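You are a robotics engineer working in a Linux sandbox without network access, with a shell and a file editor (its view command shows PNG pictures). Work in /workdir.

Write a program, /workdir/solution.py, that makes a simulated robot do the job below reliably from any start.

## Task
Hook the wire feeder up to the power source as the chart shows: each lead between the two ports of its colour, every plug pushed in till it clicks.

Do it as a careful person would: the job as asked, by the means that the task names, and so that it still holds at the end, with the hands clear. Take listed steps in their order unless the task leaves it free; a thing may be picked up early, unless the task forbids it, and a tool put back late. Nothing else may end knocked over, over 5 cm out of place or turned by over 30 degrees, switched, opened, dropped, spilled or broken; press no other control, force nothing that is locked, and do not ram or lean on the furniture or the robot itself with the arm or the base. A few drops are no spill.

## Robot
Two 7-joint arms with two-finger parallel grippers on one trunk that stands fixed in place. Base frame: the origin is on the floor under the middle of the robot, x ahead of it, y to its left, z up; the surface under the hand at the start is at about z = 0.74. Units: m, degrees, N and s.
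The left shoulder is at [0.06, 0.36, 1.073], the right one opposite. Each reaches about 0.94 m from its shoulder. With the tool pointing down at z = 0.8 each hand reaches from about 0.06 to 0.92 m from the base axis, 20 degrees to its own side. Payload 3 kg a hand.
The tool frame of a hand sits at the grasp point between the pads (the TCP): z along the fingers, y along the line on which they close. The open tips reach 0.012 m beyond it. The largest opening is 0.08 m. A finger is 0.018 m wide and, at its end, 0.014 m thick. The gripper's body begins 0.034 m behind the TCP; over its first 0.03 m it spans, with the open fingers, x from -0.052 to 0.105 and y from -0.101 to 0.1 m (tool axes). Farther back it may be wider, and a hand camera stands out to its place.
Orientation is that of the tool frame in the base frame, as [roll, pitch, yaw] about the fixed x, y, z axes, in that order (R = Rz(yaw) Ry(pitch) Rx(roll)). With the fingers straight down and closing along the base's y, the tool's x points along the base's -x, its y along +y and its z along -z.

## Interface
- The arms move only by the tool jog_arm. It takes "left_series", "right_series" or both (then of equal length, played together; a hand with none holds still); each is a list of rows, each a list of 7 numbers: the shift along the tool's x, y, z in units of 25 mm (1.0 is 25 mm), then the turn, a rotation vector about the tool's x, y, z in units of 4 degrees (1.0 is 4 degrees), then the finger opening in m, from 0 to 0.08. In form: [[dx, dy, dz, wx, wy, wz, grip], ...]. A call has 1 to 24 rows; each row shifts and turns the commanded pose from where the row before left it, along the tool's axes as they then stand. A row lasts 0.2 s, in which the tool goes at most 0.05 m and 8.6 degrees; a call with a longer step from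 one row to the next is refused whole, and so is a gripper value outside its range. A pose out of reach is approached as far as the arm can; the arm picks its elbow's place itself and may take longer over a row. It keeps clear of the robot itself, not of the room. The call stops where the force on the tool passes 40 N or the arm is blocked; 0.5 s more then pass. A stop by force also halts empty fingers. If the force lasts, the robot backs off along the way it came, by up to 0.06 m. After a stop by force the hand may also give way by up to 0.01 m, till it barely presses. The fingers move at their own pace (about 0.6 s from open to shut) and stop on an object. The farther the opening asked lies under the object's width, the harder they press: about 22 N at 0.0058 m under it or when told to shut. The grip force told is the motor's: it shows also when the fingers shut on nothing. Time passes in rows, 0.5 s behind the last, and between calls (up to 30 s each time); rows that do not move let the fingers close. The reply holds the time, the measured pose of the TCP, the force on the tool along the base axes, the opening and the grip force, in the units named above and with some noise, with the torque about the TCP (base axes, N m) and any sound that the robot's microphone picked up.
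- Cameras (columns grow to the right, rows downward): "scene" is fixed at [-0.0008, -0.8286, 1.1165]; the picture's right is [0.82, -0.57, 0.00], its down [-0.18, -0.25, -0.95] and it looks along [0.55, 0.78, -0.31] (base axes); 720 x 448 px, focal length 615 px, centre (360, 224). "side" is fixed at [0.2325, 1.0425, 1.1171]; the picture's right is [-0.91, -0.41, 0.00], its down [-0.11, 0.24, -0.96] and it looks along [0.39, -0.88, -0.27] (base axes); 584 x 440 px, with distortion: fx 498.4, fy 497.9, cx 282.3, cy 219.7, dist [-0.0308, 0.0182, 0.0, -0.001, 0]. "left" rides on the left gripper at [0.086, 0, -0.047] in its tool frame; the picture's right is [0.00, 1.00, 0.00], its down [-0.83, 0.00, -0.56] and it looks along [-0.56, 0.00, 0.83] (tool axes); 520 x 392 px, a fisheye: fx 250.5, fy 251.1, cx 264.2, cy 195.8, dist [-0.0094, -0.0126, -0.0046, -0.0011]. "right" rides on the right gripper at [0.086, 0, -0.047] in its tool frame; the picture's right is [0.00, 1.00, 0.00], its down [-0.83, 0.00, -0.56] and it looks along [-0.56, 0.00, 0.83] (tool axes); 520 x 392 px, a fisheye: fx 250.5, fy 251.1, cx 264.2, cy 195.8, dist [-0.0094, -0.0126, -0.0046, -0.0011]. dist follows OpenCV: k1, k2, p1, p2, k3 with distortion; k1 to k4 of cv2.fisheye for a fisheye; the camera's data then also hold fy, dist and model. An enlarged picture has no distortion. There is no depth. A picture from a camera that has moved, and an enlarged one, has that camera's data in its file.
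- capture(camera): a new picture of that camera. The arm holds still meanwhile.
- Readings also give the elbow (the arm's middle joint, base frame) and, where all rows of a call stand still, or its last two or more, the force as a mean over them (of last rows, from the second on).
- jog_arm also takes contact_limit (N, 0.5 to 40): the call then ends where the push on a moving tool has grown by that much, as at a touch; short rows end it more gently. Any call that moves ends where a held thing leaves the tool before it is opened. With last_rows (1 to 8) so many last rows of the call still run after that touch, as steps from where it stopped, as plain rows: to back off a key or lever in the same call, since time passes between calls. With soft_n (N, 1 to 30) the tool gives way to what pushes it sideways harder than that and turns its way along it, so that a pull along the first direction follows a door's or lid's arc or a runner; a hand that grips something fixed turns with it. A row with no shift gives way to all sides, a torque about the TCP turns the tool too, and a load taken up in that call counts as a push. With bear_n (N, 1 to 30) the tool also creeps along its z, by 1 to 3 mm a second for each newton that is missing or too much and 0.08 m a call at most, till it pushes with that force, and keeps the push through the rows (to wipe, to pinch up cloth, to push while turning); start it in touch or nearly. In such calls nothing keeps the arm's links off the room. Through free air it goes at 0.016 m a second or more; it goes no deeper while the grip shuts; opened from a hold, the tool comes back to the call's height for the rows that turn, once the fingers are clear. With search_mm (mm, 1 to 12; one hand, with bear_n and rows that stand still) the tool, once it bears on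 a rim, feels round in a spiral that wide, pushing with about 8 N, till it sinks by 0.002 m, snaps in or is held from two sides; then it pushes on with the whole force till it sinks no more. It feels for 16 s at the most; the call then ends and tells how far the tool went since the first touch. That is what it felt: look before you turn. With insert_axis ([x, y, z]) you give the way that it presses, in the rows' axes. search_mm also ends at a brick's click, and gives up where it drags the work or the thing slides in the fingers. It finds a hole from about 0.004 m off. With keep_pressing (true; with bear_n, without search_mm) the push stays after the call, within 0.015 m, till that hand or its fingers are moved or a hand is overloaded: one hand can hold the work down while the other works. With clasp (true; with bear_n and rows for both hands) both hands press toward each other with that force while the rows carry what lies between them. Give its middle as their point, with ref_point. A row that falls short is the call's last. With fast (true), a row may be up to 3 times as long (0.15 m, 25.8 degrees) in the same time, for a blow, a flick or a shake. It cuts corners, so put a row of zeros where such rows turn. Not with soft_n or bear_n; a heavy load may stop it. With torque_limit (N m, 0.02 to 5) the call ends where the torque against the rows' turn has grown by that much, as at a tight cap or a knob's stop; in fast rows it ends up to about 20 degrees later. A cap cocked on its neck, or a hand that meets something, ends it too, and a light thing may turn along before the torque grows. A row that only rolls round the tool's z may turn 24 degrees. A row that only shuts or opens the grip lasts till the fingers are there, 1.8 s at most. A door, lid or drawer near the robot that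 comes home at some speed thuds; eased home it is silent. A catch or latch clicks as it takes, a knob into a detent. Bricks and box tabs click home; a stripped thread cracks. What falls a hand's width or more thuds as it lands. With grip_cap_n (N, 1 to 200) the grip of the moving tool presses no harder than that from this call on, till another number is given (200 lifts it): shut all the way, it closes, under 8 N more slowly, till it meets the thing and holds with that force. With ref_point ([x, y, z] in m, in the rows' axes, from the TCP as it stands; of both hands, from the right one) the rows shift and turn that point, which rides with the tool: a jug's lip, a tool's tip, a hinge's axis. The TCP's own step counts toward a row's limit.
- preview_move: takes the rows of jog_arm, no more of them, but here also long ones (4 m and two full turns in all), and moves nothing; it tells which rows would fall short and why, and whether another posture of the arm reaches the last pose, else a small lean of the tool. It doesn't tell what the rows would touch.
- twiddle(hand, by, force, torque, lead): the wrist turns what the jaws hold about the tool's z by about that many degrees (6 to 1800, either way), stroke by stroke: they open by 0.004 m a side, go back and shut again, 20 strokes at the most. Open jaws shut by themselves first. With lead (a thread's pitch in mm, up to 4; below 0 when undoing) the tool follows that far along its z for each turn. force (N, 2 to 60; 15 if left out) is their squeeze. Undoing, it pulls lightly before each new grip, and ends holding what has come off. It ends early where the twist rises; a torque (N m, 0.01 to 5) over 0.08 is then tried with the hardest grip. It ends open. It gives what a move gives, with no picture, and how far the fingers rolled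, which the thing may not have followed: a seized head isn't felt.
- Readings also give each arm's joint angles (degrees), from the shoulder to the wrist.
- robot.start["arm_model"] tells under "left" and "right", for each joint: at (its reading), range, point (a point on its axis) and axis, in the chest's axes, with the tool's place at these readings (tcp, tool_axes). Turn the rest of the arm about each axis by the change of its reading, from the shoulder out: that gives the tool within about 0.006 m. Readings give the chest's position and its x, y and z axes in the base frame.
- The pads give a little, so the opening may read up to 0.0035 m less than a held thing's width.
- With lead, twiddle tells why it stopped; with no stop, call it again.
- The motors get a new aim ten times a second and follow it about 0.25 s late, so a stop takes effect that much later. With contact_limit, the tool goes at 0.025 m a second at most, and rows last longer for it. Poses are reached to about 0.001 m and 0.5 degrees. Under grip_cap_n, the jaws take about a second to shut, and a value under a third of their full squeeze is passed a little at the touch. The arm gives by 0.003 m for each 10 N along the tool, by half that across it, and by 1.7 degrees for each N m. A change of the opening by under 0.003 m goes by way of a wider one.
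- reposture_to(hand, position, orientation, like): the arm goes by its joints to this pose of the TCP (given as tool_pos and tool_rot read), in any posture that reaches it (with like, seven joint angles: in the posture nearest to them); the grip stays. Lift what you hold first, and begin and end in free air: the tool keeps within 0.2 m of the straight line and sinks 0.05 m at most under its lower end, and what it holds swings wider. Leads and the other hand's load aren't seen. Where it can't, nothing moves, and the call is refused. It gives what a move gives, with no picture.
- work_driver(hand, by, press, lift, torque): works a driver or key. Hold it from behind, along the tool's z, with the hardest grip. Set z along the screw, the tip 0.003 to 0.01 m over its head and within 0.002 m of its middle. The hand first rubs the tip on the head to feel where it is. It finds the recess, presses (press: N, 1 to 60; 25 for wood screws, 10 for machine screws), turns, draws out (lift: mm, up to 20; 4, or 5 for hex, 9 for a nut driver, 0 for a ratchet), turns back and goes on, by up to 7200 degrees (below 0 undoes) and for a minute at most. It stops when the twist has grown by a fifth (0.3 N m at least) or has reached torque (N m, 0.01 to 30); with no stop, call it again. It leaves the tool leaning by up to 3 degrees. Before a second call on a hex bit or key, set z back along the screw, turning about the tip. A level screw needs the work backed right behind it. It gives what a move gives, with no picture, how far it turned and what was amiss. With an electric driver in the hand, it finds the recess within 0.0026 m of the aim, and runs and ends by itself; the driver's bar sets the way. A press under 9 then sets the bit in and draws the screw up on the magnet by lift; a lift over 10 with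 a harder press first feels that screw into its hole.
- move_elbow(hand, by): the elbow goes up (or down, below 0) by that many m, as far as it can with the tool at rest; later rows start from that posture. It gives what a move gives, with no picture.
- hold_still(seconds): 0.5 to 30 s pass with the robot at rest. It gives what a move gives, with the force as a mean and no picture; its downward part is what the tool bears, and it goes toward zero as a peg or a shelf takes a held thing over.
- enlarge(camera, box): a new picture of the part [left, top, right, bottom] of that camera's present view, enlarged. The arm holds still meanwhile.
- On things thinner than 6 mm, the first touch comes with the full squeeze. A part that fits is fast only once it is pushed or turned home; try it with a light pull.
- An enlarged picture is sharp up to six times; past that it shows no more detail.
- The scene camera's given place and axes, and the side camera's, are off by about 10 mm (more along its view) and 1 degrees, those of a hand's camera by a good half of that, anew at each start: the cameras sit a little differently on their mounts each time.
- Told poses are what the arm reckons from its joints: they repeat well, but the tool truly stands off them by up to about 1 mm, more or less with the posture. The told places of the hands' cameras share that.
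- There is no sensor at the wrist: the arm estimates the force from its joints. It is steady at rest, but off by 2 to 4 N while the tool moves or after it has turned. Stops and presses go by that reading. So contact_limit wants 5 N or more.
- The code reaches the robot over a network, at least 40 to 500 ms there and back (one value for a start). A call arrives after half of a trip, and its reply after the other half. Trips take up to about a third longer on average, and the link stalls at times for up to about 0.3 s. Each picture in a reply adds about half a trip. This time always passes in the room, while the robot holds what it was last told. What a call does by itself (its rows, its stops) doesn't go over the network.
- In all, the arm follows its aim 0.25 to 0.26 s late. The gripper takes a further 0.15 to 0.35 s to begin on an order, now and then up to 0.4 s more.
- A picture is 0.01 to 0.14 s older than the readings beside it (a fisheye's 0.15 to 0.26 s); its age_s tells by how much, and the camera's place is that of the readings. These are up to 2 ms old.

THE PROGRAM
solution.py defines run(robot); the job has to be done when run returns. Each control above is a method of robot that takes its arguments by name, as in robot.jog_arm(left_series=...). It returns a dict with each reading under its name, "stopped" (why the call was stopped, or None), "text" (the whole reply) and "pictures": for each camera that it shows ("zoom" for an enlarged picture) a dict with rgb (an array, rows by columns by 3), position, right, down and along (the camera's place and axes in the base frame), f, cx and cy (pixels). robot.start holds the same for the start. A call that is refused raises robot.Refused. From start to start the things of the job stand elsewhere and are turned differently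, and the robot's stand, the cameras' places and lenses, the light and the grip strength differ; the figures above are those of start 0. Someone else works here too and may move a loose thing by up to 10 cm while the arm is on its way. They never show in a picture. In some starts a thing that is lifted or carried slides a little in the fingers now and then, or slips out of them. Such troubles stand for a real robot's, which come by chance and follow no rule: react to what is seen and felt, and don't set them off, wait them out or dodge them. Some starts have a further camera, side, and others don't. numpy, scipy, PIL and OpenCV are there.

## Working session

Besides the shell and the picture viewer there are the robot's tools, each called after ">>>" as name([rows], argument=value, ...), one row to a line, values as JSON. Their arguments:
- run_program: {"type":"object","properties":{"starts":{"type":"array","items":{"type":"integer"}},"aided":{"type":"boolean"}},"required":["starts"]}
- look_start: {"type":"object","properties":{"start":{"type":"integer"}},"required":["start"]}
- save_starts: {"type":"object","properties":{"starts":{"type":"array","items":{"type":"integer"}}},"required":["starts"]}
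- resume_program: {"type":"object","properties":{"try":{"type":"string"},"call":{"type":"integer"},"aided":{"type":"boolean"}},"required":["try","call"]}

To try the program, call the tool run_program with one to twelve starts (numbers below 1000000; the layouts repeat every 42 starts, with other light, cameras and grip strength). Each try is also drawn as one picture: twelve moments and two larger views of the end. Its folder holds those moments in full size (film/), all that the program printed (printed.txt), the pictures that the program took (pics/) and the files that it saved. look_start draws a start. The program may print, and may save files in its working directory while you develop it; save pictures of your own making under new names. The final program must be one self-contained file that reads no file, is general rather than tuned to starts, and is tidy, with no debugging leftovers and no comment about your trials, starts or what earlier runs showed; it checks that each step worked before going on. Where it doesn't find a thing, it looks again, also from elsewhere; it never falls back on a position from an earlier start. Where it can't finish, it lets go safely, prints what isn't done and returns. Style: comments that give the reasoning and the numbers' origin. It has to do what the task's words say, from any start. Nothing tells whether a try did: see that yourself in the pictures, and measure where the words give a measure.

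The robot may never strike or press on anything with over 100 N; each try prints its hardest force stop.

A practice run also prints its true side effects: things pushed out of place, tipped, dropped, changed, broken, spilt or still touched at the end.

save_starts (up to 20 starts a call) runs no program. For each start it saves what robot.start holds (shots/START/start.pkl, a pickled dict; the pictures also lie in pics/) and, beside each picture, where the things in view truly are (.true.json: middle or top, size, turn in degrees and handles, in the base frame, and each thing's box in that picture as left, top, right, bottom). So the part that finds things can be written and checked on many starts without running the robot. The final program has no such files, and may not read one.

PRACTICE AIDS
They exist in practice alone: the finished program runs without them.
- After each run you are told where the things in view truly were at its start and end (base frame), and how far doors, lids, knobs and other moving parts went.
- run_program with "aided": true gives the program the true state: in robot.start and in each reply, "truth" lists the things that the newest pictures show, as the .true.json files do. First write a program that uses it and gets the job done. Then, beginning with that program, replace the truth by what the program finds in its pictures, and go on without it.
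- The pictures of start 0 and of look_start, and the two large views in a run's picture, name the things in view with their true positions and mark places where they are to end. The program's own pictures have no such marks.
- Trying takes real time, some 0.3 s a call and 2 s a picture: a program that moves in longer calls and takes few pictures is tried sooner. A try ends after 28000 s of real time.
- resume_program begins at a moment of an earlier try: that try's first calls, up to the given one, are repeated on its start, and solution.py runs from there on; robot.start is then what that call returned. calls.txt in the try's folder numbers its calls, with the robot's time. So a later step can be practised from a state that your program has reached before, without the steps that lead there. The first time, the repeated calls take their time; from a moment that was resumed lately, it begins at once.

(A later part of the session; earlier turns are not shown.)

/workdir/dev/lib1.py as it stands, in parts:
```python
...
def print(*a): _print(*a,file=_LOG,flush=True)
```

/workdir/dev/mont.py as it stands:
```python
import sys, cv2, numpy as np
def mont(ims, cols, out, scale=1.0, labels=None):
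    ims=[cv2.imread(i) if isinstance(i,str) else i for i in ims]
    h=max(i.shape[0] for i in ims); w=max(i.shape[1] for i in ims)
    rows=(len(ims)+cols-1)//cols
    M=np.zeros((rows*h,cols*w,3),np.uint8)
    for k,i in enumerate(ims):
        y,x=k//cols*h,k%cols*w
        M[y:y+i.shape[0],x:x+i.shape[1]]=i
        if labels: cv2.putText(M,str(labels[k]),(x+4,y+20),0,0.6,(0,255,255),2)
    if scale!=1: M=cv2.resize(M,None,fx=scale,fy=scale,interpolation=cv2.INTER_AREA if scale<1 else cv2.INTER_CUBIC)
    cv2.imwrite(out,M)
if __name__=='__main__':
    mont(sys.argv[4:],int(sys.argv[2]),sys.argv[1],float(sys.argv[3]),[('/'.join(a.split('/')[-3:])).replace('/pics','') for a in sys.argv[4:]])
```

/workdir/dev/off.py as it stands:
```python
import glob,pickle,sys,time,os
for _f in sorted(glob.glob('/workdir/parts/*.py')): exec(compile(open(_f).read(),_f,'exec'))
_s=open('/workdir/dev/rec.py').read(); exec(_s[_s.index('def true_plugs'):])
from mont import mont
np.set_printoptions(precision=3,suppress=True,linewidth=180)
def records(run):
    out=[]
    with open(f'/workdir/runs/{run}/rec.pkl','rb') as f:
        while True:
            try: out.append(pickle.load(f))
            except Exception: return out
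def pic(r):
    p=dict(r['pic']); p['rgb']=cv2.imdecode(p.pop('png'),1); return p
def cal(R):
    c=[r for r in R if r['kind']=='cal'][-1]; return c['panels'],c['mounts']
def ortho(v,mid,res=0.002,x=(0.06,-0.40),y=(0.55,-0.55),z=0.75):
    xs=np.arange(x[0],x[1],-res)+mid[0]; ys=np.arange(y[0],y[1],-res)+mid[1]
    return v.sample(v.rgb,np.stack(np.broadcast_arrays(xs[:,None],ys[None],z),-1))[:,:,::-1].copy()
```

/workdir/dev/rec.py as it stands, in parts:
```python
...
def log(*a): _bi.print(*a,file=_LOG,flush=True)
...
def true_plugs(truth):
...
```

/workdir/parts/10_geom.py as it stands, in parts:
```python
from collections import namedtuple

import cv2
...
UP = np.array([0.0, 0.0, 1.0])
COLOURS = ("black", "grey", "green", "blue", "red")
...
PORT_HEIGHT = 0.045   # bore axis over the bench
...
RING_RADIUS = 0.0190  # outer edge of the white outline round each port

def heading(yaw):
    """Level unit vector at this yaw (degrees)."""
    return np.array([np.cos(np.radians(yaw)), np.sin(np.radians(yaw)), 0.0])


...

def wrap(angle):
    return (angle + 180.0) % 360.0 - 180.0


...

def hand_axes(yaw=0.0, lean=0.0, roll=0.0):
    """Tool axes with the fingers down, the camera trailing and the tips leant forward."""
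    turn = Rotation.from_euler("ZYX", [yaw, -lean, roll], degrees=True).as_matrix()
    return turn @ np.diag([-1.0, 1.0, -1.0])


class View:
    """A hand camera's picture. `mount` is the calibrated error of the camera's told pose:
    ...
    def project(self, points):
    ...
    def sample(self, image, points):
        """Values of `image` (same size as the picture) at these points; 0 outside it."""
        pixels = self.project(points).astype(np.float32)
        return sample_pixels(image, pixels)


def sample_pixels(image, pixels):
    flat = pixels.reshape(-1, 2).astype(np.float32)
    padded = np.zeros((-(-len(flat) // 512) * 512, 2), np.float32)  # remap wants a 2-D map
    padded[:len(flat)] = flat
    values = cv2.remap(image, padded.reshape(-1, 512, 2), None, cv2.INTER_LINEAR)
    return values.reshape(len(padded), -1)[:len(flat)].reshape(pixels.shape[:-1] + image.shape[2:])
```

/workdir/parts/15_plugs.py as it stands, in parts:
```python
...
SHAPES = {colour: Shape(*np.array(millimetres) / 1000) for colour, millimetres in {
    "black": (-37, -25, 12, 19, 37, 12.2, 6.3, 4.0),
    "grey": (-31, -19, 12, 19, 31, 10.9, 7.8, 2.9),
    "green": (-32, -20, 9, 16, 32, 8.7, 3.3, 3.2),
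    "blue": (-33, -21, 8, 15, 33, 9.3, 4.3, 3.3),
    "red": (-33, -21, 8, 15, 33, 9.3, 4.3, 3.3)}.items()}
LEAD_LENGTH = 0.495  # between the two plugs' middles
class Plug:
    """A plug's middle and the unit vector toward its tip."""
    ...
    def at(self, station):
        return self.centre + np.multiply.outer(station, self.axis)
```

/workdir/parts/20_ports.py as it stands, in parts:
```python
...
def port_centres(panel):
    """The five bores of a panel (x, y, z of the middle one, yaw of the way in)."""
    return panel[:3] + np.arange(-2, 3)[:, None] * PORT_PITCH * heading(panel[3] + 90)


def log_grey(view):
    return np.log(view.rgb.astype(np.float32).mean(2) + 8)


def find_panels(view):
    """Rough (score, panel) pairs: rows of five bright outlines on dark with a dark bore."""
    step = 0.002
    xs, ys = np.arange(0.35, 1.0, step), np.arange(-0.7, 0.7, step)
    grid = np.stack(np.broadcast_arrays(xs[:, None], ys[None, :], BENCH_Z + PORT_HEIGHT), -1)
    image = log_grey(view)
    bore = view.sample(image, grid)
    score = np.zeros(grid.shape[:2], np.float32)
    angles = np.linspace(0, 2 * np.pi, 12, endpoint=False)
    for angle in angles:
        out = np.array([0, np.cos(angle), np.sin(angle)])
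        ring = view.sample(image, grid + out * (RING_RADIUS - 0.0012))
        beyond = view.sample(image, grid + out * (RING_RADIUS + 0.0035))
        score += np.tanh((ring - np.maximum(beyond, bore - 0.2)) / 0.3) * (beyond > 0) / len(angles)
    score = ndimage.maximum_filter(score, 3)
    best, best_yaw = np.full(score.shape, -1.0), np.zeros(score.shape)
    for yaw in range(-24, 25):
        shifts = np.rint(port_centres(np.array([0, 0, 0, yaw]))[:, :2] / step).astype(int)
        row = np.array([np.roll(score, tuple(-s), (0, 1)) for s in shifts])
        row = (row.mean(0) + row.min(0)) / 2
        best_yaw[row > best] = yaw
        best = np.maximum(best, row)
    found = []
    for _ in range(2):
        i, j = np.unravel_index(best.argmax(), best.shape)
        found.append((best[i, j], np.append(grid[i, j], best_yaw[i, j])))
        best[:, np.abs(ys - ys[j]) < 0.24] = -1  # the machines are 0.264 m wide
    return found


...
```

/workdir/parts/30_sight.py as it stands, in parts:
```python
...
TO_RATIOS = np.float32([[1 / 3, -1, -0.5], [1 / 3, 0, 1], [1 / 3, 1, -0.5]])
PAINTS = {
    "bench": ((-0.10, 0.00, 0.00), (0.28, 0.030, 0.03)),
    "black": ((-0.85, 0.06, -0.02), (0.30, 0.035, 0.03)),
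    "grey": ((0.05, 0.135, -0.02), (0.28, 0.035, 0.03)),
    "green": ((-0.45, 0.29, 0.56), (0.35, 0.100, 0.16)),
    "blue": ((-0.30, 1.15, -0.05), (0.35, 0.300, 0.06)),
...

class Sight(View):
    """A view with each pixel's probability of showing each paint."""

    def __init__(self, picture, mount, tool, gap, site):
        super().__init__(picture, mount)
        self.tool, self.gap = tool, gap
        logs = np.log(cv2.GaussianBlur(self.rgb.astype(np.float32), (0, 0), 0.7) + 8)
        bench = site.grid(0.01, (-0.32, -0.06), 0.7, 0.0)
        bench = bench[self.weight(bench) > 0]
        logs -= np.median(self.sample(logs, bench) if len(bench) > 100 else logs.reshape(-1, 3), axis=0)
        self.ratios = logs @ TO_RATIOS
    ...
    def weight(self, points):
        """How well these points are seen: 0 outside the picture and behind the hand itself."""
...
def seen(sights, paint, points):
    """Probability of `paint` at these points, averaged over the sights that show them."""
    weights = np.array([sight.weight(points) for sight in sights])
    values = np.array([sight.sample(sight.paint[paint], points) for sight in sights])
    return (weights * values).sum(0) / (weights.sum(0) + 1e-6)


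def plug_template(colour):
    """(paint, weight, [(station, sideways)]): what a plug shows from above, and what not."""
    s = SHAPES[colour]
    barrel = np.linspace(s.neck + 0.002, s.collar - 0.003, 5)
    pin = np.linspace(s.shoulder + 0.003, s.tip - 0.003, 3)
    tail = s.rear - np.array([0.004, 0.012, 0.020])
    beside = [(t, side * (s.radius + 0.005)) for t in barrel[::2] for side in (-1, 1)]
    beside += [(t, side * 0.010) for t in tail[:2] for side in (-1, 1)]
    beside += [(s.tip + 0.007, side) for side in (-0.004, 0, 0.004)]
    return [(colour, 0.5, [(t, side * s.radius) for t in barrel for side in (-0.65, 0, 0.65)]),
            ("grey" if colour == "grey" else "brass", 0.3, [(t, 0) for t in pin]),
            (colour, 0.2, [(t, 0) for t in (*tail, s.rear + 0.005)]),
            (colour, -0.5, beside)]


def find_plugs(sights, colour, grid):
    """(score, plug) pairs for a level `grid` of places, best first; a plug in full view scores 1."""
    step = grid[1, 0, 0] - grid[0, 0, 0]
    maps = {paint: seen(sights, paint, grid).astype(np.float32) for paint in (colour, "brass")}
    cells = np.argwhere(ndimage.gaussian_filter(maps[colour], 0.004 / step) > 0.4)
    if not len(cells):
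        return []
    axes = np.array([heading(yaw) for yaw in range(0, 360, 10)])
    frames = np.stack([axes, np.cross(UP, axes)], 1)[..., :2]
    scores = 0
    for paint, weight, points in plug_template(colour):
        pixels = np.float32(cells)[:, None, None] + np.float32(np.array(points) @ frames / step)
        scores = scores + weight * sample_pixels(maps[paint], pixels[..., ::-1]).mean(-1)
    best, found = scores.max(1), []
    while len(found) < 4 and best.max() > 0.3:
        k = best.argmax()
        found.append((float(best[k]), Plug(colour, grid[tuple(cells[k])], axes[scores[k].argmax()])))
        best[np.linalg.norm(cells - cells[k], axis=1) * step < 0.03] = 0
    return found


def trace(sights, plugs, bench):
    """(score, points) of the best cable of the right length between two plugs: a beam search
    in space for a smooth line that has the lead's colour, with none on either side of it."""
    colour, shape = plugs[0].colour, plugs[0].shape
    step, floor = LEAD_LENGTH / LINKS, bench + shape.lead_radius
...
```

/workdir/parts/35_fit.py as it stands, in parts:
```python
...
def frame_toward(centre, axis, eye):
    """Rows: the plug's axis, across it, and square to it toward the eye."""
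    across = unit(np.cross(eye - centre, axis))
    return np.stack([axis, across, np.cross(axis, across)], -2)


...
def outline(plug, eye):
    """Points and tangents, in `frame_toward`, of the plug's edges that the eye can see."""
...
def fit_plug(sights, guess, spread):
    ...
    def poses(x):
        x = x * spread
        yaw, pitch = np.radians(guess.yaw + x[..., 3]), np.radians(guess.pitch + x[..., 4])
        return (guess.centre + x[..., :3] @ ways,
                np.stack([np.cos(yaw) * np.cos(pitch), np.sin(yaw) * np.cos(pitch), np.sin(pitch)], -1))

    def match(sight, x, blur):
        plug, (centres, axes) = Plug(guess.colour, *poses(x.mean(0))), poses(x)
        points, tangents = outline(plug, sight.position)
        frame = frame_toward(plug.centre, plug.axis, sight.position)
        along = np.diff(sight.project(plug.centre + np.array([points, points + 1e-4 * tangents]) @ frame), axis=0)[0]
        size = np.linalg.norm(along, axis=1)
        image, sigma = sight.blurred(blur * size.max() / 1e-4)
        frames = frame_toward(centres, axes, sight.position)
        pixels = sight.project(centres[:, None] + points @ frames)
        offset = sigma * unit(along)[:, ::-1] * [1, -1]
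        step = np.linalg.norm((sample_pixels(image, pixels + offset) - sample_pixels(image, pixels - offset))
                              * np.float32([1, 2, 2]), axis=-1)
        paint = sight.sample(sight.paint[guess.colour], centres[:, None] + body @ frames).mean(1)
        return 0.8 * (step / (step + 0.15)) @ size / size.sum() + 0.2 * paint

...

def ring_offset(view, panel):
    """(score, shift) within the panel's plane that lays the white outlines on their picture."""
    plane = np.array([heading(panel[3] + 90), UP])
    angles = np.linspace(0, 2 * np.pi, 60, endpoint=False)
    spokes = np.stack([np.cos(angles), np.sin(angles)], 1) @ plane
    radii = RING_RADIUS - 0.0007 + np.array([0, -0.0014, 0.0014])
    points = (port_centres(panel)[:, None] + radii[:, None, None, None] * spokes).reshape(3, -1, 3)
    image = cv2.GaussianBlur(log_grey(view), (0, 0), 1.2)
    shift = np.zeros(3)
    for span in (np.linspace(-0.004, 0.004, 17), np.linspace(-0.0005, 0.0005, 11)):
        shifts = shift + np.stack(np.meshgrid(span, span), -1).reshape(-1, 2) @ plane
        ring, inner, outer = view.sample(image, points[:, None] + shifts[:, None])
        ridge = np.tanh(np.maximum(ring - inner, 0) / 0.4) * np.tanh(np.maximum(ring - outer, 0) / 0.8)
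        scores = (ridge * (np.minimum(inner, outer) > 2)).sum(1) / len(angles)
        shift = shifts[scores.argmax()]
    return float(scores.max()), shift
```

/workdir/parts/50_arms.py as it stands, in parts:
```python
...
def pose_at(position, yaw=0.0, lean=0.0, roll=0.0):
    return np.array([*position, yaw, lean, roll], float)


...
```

```bash
cd /workdir && python - <<'E'
s=open('parts/35_fit.py').read()
s=s[:s.index('\n\ndef ring_offset')]
s+='''

def register(view, panel, ways, reach):
    """(score, shift): the shift of a panel along two ways, up to `reach`, that lays its white
    outlines on their picture. Parts of outlines will do; a whole one scores about 1."""
    angles = np.linspace(0, 2 * np.pi, 48, endpoint=False)
    spokes = np.stack([np.cos(angles), np.sin(angles)], 1) @ [heading(panel[3] + 90), UP]
    pixel = np.linalg.norm(panel[:3] - view.position) / view.focal[0]
    radii = RING_RADIUS - 0.0007 + np.array([0, -1, 1]) * (0.0012 + pixel)
    points = (port_centres(panel)[:, None] + radii[:, None, None, None] * spokes).reshape(3, -1, 3)
    image = cv2.GaussianBlur(log_grey(view), (0, 0), 0.0003 / pixel)
    shift = np.zeros(3)
    for span in (np.linspace(-1, 1, 25), np.linspace(-1, 1, 11) / 12):
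        shifts = shift + reach * np.stack(np.meshgrid(span, span), -1).reshape(-1, 2) @ ways
        ring, inner, outer = view.sample(image, points[:, None] + shifts[:, None])
        ridge = np.tanh(np.maximum(ring - inner, 0) / 0.2) * np.tanh(np.maximum(ring - outer, 0) / 0.5)
        scores = (ridge * (np.minimum(inner, outer) > 2)).sum(1) / len(angles)
        shift = shifts[scores.argmax()]
    return float(scores.max()), shift


def jaw_middle(sight):
    """The point midway between the fingers as this camera sees them: each is a dark pad on a
    white back, and that boundary shows against any background."""
    axes, step = hand_axes(*sight.tool[3:]), 0.0001
    ys = np.arange(-350, 351) * step
    face = np.stack(np.broadcast_arrays(0.009, ys[:, None], np.linspace(-0.003, 0.006, 10)), -1)
    rise = ndimage.gaussian_filter1d(sight.sample(log_grey(sight), sight.tool[:3] + face @ axes.T).mean(1), 3, order=1)
    edges = [ys[np.argmax(side * rise * (np.abs(side * ys - sight.gap / 2 - 0.011) < 0.006))] for side in (-1, 1)]
    return sight.tool[:3] + np.mean(edges) * axes[:, 1]
'''
open('parts/35_fit.py','w').write(s)

s=open('parts/30_sight.py').read()
s=s[:s.index('def plug_template')]+'''def plug_template(colour):
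    """What a plug shows from above, as (paint, value without it, value with it, points)."""
    s = SHAPES[colour]
    barrel = np.linspace(s.neck + 0.002, s.collar - 0.002, 5)
    tail = s.rear - np.array([0.003, 0.009, 0.015])
    beside = [(t, side * (s.radius + 0.005)) for t in barrel[::2] for side in (-1, 1)]
    beside += [(t, side * 0.010) for t in tail[:2] for side in (-1, 1)]
    beside += [(s.tip + 0.007, side) for side in (-0.004, 0, 0.004)]
    return [(colour, 0.0, 1.0, [(t, side * s.radius) for t in barrel for side in (-0.65, 0, 0.65)]),
            ("grey" if colour == "grey" else "brass", 0.3, 1.0,
             [(t, 0) for t in np.linspace(s.shoulder + 0.003, s.tip - 0.003, 3)]),
            (colour, 0.4, 1.0, [(t, 0) for t in tail]),
            (colour, 1.0, 0.25, beside)]


def find_plugs(sights, colour, site):
    """(score, plug) pairs of what may be plugs on the bench, best first; 1 is a perfect match."""
    step = 0.003
    grid = site.grid(step, (site.edge - site.mid[0], 0.2), 0.75, SHAPES[colour].radius + 0.001)
    maps = {paint: seen(sights, paint, grid).astype(np.float32) for paint in (colour, "brass")}
    cells = np.argwhere((ndimage.gaussian_filter(maps[colour], 0.004 / step) > 0.45) & (site.room(grid) > 0))
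    if not len(cells):
        return []
    axes = heading(np.arange(0, 360, 6))
    frames = np.stack([axes, np.cross(UP, axes)], 1)[..., :2]
    scores = 1.0
    for paint, without, present, points in plug_template(colour):
        pixels = np.float32(cells)[:, None, None] + np.float32(np.array(points) @ frames / step)
        scores = scores * (without + (present - without) * sample_pixels(maps[paint], pixels[..., ::-1]).mean(-1))
    best, found = scores.max(1), []
    while len(found) < 6 and best.max() > 0.2:
        k = best.argmax()
        found.append((float(best[k]), Plug(colour, grid[tuple(cells[k])], axes[scores[k].argmax()])))
        best[np.linalg.norm(cells - cells[k], axis=1) * step < 0.018] = 0
    return found


def trace(sights, first, ends, bench):
    """Follow the cable from the plug `first`: a beam search in space for a smooth line of the
    right length that has the lead's paint, with none on either side, and if possible arrives at
    one of `ends` (score, plug). Returns the share seen, the points and the end arrived at."""
    shape = first.shape
    step, floor = (LEAD_LENGTH + 2 * shape.rear) / LINKS, bench + shape.lead_radius
    turns, tilts = np.radians(np.meshgrid([-36, -24, -14, -6, 0, 6, 14, 24, 36], [-14, 0, 14])).reshape(2, -1)
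    paths, score, shown = first.at(shape.rear)[None, None], np.zeros(1), np.zeros(1)
    yaw, pitch = np.radians([first.yaw + 180]), np.radians([-first.pitch])
    for left in range(LINKS - 2, -1, -1):
        parent = np.repeat(np.arange(len(paths)), len(turns))
        bend = np.tile(turns ** 2 + tilts ** 2, len(paths))
        yaw, pitch = (yaw[:, None] + turns).ravel(), (pitch[:, None] + tilts).ravel()
        start = paths[parent, -1]
        pitch = np.maximum(pitch, np.arcsin(np.clip((floor - start[:, 2]) / step, -1, 1)))
        way = direction(np.degrees(yaw), np.degrees(pitch))
        point, side = start + step * way, np.cross(UP, way) * (shape.lead_radius + 0.003)
        values = seen(sights, first.colour, np.array([point, start + step / 2 * way, point + side, point - side]))
        ridge = values[:2].mean(0) - 0.6 * values[2:].mean(0)
        score = score[parent] + ridge - 1.5 * bend - 4 * (point[:, 2] - floor)
        prizes = [np.zeros(len(point))]  # for arriving nowhere, then at each end still within reach
        for value, end in ends:
            short = np.maximum(np.linalg.norm(point - end.at(shape.rear - step), axis=1) - left * step, 0)
            prizes.append(12 * value - (short / 0.012) ** 2 - (left == 0) * 5 * (1 - way @ end.axis))
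        order = np.argsort(-score - np.max(prizes, axis=0))[:1500]
        # One path to a cell keeps rivals alive past crossings and hidden stretches.
        cell = np.rint(np.column_stack([point / [0.004, 0.004, 0.008], yaw / 0.25])[order])
        keep = order[np.sort(np.unique(cell @ [1, 1e3, 1e6, 1e9], return_index=True)[1])[:120]]
        paths = np.concatenate([paths[parent[keep]], point[keep, None]], 1)
        score, shown, yaw, pitch = score[keep], shown[parent[keep]] + ridge[keep], yaw[keep], pitch[keep]
    onward = heading(np.degrees(yaw[0]))
    hidden = Plug(first.colour, paths[0, -1] + (step - shape.rear) * onward + 0.005 * UP, onward)
    value, last = [(0.0, hidden), *ends][np.argmax(prizes, axis=0)[keep[0]]]
    return shown[0] / LINKS, np.vstack([paths[0], last.at(shape.rear)]), (value, last)


# `plugs` are the power source's and the feeder's; `line` runs from the one's tip to the other's.
Lead = namedtuple("Lead", "plugs line score")


def find_lead(sights, colour, seated, site):
    """The lead of this colour, whose ends listed in `seated` are in their ports, or None."""
    ends = [(9.0, site.home(colour, end)) for end in seated]
    if len(seated) < 2:
        ends += find_plugs(sights, colour, site)
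    leads = []
    for value, first in ends[:1 if seated else 3]:
        share, cable, (other, last) = trace(sights, first, [e for e in ends if e[1] is not first], site.bench)
        line = np.vstack([first.at([first.shape.tip, 0]), cable, last.at([0, last.shape.tip])])
        # The left plug goes to the left machine, as crossing the ends would kink the lead.
        order = 1 if (seated[0] == 0 if seated else first.centre[1] > last.centre[1]) else -1
        leads.append(Lead([first, last][::order], line[::order], (share + min(value, other, 1.0)) / 2))
        if leads[-1].score > SURE:
            break
    return max(leads, key=lambda lead: lead.score, default=None)


def count_under(sights, leads):
    """{(a, b): how often lead a passes under lead b}, by the paint that shows at each crossing."""
    under = Counter()
    for a, b in combinations(leads, 2):
        for i, j in np.argwhere(crossings(leads[a].line, leads[b].line)):
            sight = max(sights, key=lambda sight: sight.weight(leads[a].line[i]))
            near = [sight.project(ndimage.zoom(leads[c].line[max(k - 2, 0):k + 4], (12, 1), order=1))
                    for c, k in ((a, i), (b, j))]
            pixel = near[0][np.linalg.norm(near[0][:, None] - near[1], axis=-1).min(1).argmin()]
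            patch = pixel + np.array([[0, 0], [1, 0], [-1, 0], [0, 1], [0, -1]])
            under[tuple(sorted((a, b), key=lambda c: sample_pixels(sight.paint[c], patch).sum()))] += 1
    return under
'''
s=s.replace('''

class Sight(View):''','''LINKS = 28  # straight pieces in which a cable is traced
SURE = 0.6  # a lead in plain view scores 0.7 to 0.9, one with a hidden plug under 0.5


class Sight(View):''')
open('parts/30_sight.py','w').write(s)

s=open('parts/10_geom.py').read()
s=s.replace('from collections import namedtuple\n','from collections import Counter, namedtuple\nfrom itertools import combinations, product\n')
a=s.index('def heading'); b=s.index('def wrap')
s=s[:a]+'''def direction(yaw, pitch):
    """Unit vector at this yaw and pitch (degrees)."""
    yaw, pitch = np.broadcast_arrays(np.radians(yaw), np.radians(pitch))
    return np.stack([np.cos(yaw) * np.cos(pitch), np.sin(yaw) * np.cos(pitch), np.sin(pitch)], -1)


def heading(yaw):
    return direction(yaw, 0.0)


def yaw_of(vector):
    return np.degrees(np.arctan2(vector[..., 1], vector[..., 0]))


'''+s[b:]
s=s.replace('def hand_axes','''def crossings(a, b):
    """Which pieces of the line a cross which pieces of the line b, seen from above."""
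    def straddles(p, q):
        start, way = q[..., None, :-1, :], np.diff(q, axis=-2)[..., None, :, :]
        off = p[..., None, :] - start
        left = way[..., 0] * off[..., 1] > way[..., 1] * off[..., 0]
        return left[..., :-1, :] != left[..., 1:, :]
    return straddles(a, b) & np.swapaxes(straddles(b, a), -1, -2)


def distances(points, line):
    """From each point to each piece of the line, seen from above."""
    way, off = np.diff(line[..., :2], axis=-2)[..., None, :, :], points[..., None, :2] - line[..., None, :-1, :2]
    share = np.clip((off * way).sum(-1) / ((way * way).sum(-1) + 1e-12), 0, 1)
    return np.linalg.norm(off - share[..., None] * way, axis=-1)


def hand_axes''')
open('parts/10_geom.py','w').write(s)
s=open('parts/35_fit.py').read()
a=s.index("        yaw, pitch = np.radians(guess.yaw"); b=s.index("\n    def match")
s=s[:a]+"        return guess.centre + x[..., :3] @ ways, direction(guess.yaw + x[..., 3], guess.pitch + x[..., 4])\n"+s[b:]
open('parts/35_fit.py','w').write(s)
E
cat > parts/38_site.py <<'E'


# ---------------------------------------------------------------- the bench and the machines

def port_colours(sightings, panel, mounts):
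    """The colours of a panel's five ports, from the band inside each outline."""
    angles = np.linspace(0, 2 * np.pi, 16, endpoint=False)
    band = 0.0155 * np.stack([np.cos(angles), np.sin(angles)], 1) @ [heading(panel[3] + 90), UP]
    samples = [[] for _ in COLOURS]
    for hand, picture, _, k, _ in sightings:
        view, centre = View(picture, mounts[hand]), port_centres(panel)[k]
        paint, plate = np.log(np.median(view.sample(view.rgb, centre + [band, 1.45 * band]), axis=1) + 8)
        samples[k].append((paint - plate) @ TO_RATIOS)
    if not all(samples):
        return None
    found = np.array([np.median(sample, axis=0) for sample in samples])
    known = np.array([PAINTS[colour][0] for colour in COLOURS])
    return [COLOURS[c] for c in linear_sum_assignment(((found[:, None] - known) ** 2).sum(-1))[1]]


class Site:
    """The two panels from left to right, with their ports' colours, and the free room on the bench."""

    def __init__(self, panels, colours):
        self.panels, self.colours = panels, colours
        self.mid = (panels[0][:3] + panels[1][:3]) / 2
        self.bench = self.mid[2] - PORT_HEIGHT
        self.cells = self.grid(0.005, (-0.5, 0.3), 0.85, 0.0)
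        self.edge = self.standing = self.distance = None

    def port(self, colour, end):
        return port_centres(self.panels[end])[self.colours[end].index(colour)]

    def home(self, colour, end):
        """The plug as it sits when pushed right in."""
        inward = heading(self.panels[end][3])
        return Plug(colour, self.port(colour, end) - SHAPES[colour].shoulder * inward, inward)

    def grid(self, step, ahead, wide, height):
        xs, ys = self.mid[0] + np.arange(*ahead, step), self.mid[1] + np.arange(-wide, wide, step)
        return np.stack(np.broadcast_arrays(xs[:, None], ys[None], self.bench + height), -1)

    def map_bench(self, sights):
        """Find the bench's near edge and what stands beside the machines, such as the chart."""
        free = ndimage.median_filter(seen(sights, "bench", self.cells), 3) > 0.7
        ahead, aside = np.moveaxis(self.cells - self.mid, -1, 0)[:2]
        rows = ndimage.minimum_filter1d(free[:, np.abs(aside[0]) < 0.45].mean(1), 5, origin=-2)
        self.edge = self.cells[np.argmax(rows > 0.45), 0, 0]
        broad = ndimage.binary_opening(ndimage.uniform_filter(1.0 * free, 5) < 0.6, np.ones((11, 11)))
        self.standing = broad & (ahead > -0.07) & (np.abs(aside) > 0.3)
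        self.map_machines()

    def map_machines(self):
        blocked = self.standing.copy()
        for panel in self.panels:
            off = self.cells - panel[:3]
            blocked |= (off @ heading(panel[3]) > 0) & (np.abs(off @ heading(panel[3] + 90)) < MACHINE_WIDTH / 2)
        self.distance = 0.005 * (ndimage.distance_transform_edt(~blocked) - 0.5)

    def room(self, points):
        """Level distance to the nearest thing that stands on the bench."""
        cells = np.moveaxis(points[..., :2] - self.cells[0, 0, :2], -1, 0) / 0.005
        return ndimage.map_coordinates(self.distance, cells, order=1, mode="nearest")
E
sed -i 's/^RING_RADIUS = 0.0190 .*/&\nMACHINE_WIDTH = 0.264/' parts/10_geom.py
sed -i 's/< 0.24\] = -1  # the machines are 0.264 m wide/< 0.9 * MACHINE_WIDTH] = -1/' parts/20_ports.py
cat >> dev/off.py <<'E'
ORDER=[['red','blue','green','grey','black'],['blue','red','green','black','grey']]
BGR=dict(black=(0,0,0),grey=(150,150,150),green=(0,170,0),blue=(255,80,0),red=(0,0,255))
def tool_of(r):
    h=r['hand']; ax=Rotation.from_euler('xyz',r['reading'][h+'_tool_rot'],degrees=True).as_matrix()
    y,p,ro=Rotation.from_matrix(ax@hand_axes()).as_euler('ZYX',degrees=True); return pose_at(r['reading'][h+'_tool_pos'],y,-p,ro)
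def sight(r,mounts,site): return Sight(pic(r),mounts[r['hand']],tool_of(r),r['reading'][r['hand']+'_finger_gap'],site)
def all_true(rs):
    P=[]
    for r in rs: P+=[p for p in true_plugs(r['truth']) if all(np.linalg.norm(p.centre-q.centre)>0.005 for q in P)]
    return P
def draw(v,p,im=None,col=(0,255,255)):
    if im is None: im=(255*(v.rgb[:,:,::-1]/255)**0.7).astype(np.uint8).copy()
    pts,_=outline(p,v.position)
    for u in v.project(p.centre+pts@frame_toward(p.centre,p.axis,v.position)): cv2.circle(im,tuple(np.rint(u*8).astype(int)),7,col,-1,cv2.LINE_AA,3)
    return im
def crop(im,u,h,w=None): return cv2.getRectSubPix(im,(2*(w or h),2*h),tuple(map(float,np.rint(u)+0.5)))
E
cat > dev/t_survey.py <<'E'
from off import *
ims=[];lab=[];maps=[];store={}
for s in range(8):
    R=records(f'008_start{s}'); panels,mounts=cal(R); site=Site(panels,ORDER)
    S=[r for r in R if r.get('tag')=='survey']; print(s,end=' ')
    for k in range(min(12,len(S)//2)):
        t0=time.time(); rs=S[2*k:2*k+2]; V=[sight(r,mounts,site) for r in rs]; P=all_true(rs)
        if k==0:
            site.map_bench(V); W=np.array([v.weight(site.cells) for v in V])[...,None]; im=((W*np.array([v.sample(v.rgb,site.cells) for v in V])).sum(0)/(W.sum(0)+1e-6))[...,::-1]*1.4
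            im[...,2]+=80*(site.distance<0); im[np.abs(site.cells[...,0]-site.edge)<1e-4]=255; maps.append(np.clip(im,0,255).astype(np.uint8)[::-1,::-1].copy())
        seated={c:[m for m in (0,1) if any(p.colour==c and np.linalg.norm(p.centre-site.home(c,m).centre)<0.01 for p in P)] for c in COLOURS}
        leads={c:find_lead(V,c,seated[c],site) for c in COLOURS}; leads={c:l for c,l in leads.items() if l}; under=count_under(V,leads); bad=[]
        for c,l in leads.items():
            e=max(min([np.linalg.norm((p.centre-q.centre)[:2])*1000+(100 if p.axis@q.axis<0.8 else 0) for q in P if q.colour==c]+[999]) for p in l.plugs)
            if e>15 and (l.score>SURE or e>40): bad.append(f'{c[:4]}:{l.score:.2f}/{e:.0f}')
        store[s,k]=dict(leads={c:(l.line,l.score) for c,l in leads.items()},seated=seated,under=dict(under),n=rs[0]['n'],P=[(p.colour,p.centre,p.axis) for p in P])
        if k in(0,11): print('reg',[(round(a,1),(b[:2]*1000).round().tolist()) for a,b in (register(v,pn,np.eye(3)[:2],0.012) for v,pn in zip(V,panels))],end=' ')
        if k==0: print(dict(under),'%.1fs'%(time.time()-t0),end=' ')
        if bad:
            print(k,*bad,end='; ')
            if sum(l.startswith(str(s)) for l in lab)>=2: continue
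            O=[ortho(v,site.mid,res=0.0018,x=(0.07,-0.36),y=(0.45,-0.45)) for v in V]; w=O[0].shape[1]; O[0][:,w//2:]=O[1][:,w//2:]; im=O[0]
            px=lambda p:np.rint(np.stack([(site.mid[1]+0.45-p[...,1]),(site.mid[0]+0.07-p[...,0])],-1)/0.0018).astype(np.int32)
            for c,l in leads.items():
                if any(b.startswith(c[:4]) for b in bad): cv2.polylines(im,[px(l.line)],False,(0,255,255),1)
            ims.append(im); lab.append(f'{s}.{k} '+' '.join(bad))
    print(); store[s]=dict(panels=panels,edge=site.edge,standing=site.standing)
pickle.dump(store,open('/tmp/surveys.pkl','wb'))
mont(ims[:12],3,'/tmp/a.png',labels=lab[:12]); mont(maps,4,'/tmp/b.png')
E
cd dev && time python t_survey.py
```

```text
0 reg [(1.0, [1.0, 0.0]), (1.4, [-0.0, -0.0])] {('red', 'black'): 1, ('grey', 'green'): 2} 1.2s 1 blac:0.51/258; reg [(1.0, [0.0, 0.0]), (1.3, [1.0, 0.0])] 
1 reg [(1.8, [0.0, -1.0]), (1.9, [0.0, 1.0])] {('grey', 'red'): 3} 1.5s 0 gree:0.42/71; 1 gree:0.41/72; 2 gree:0.42/71; 3 gree:0.43/61; 4 gree:0.43/59; 5 gree:0.42/87; 6 gree:0.42/61; 7 gree:0.42/61; 8 gree:0.44/87 red:0.25/268; 9 gree:0.41/71; 10 gree:0.42/61; reg [(1.7, [0.0, 0.0]), (1.8, [0.0, 0.0])] 11 gree:0.41/87; 
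2 reg [(1.4, [0.0, 0.0]), (1.7, [1.0, 0.0])] {('red', 'black'): 1} 1.2s reg [(1.3, [-0.0, 0.0]), (1.6, [0.0, 0.0])] 
3 reg [(1.3, [1.0, 1.0]), (0.9, [-1.0, 0.0])] {('black', 'blue'): 1, ('grey', 'green'): 1, ('green', 'grey'): 1} 1.3s 9 red:0.79/101; 10 red:0.80/101; reg [(1.3, [0.0, 0.0]), (0.9, [-1.0, 0.0])] 11 red:0.75/102; 
4 reg [(2.2, [0.0, -0.0]), (1.9, [-0.0, 0.0])] {('red', 'black'): 1} 1.6s 0 gree:0.35/94; 1 gree:0.36/94; 2 gree:0.31/164; 3 gree:0.11/344; 5 gree:0.36/94; 6 gree:0.12/346; 7 gree:0.13/332; 8 grey:0.32/258 gree:0.41/236; 9 gree:0.39/46; 10 gree:0.08/379; reg [(2.2, [0.0, -1.0]), (1.0, [-2.0, -13.0])] 11 gree:0.13/340; 
5 reg [(1.8, [-1.0, -1.0]), (1.7, [0.0, 1.0])] {('blue', 'black'): 1, ('grey', 'red'): 2} 1.2s reg [(1.7, [-1.0, -1.0]), (1.7, [-0.0, 1.0])] 
6 reg [(2.2, [0.0, -1.0]), (1.7, [0.0, 0.0])] {} 1.3s reg [(2.0, [0.0, -1.0]), (1.6, [0.0, 0.0])] 
7 reg [(1.2, [1.0, 0.0]), (1.3, [-0.0, 0.0])] {('red', 'black'): 1} 1.6s 1 gree:0.39/90; 2 gree:0.38/99; 3 gree:0.38/99; 4 gree:0.38/109; 5 gree:0.40/43; 7 red:0.35/181; 8 red:0.35/171; 9 gree:0.37/46 red:0.34/176; 10 gree:0.40/90 red:0.35/199; reg [(1.3, [-0.0, -1.0]), (1.2, [-0.0, 0.0])] 11 red:0.33/191; 
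real	1m54.790s
user	1m54.872s
sys	0m1.658s
```

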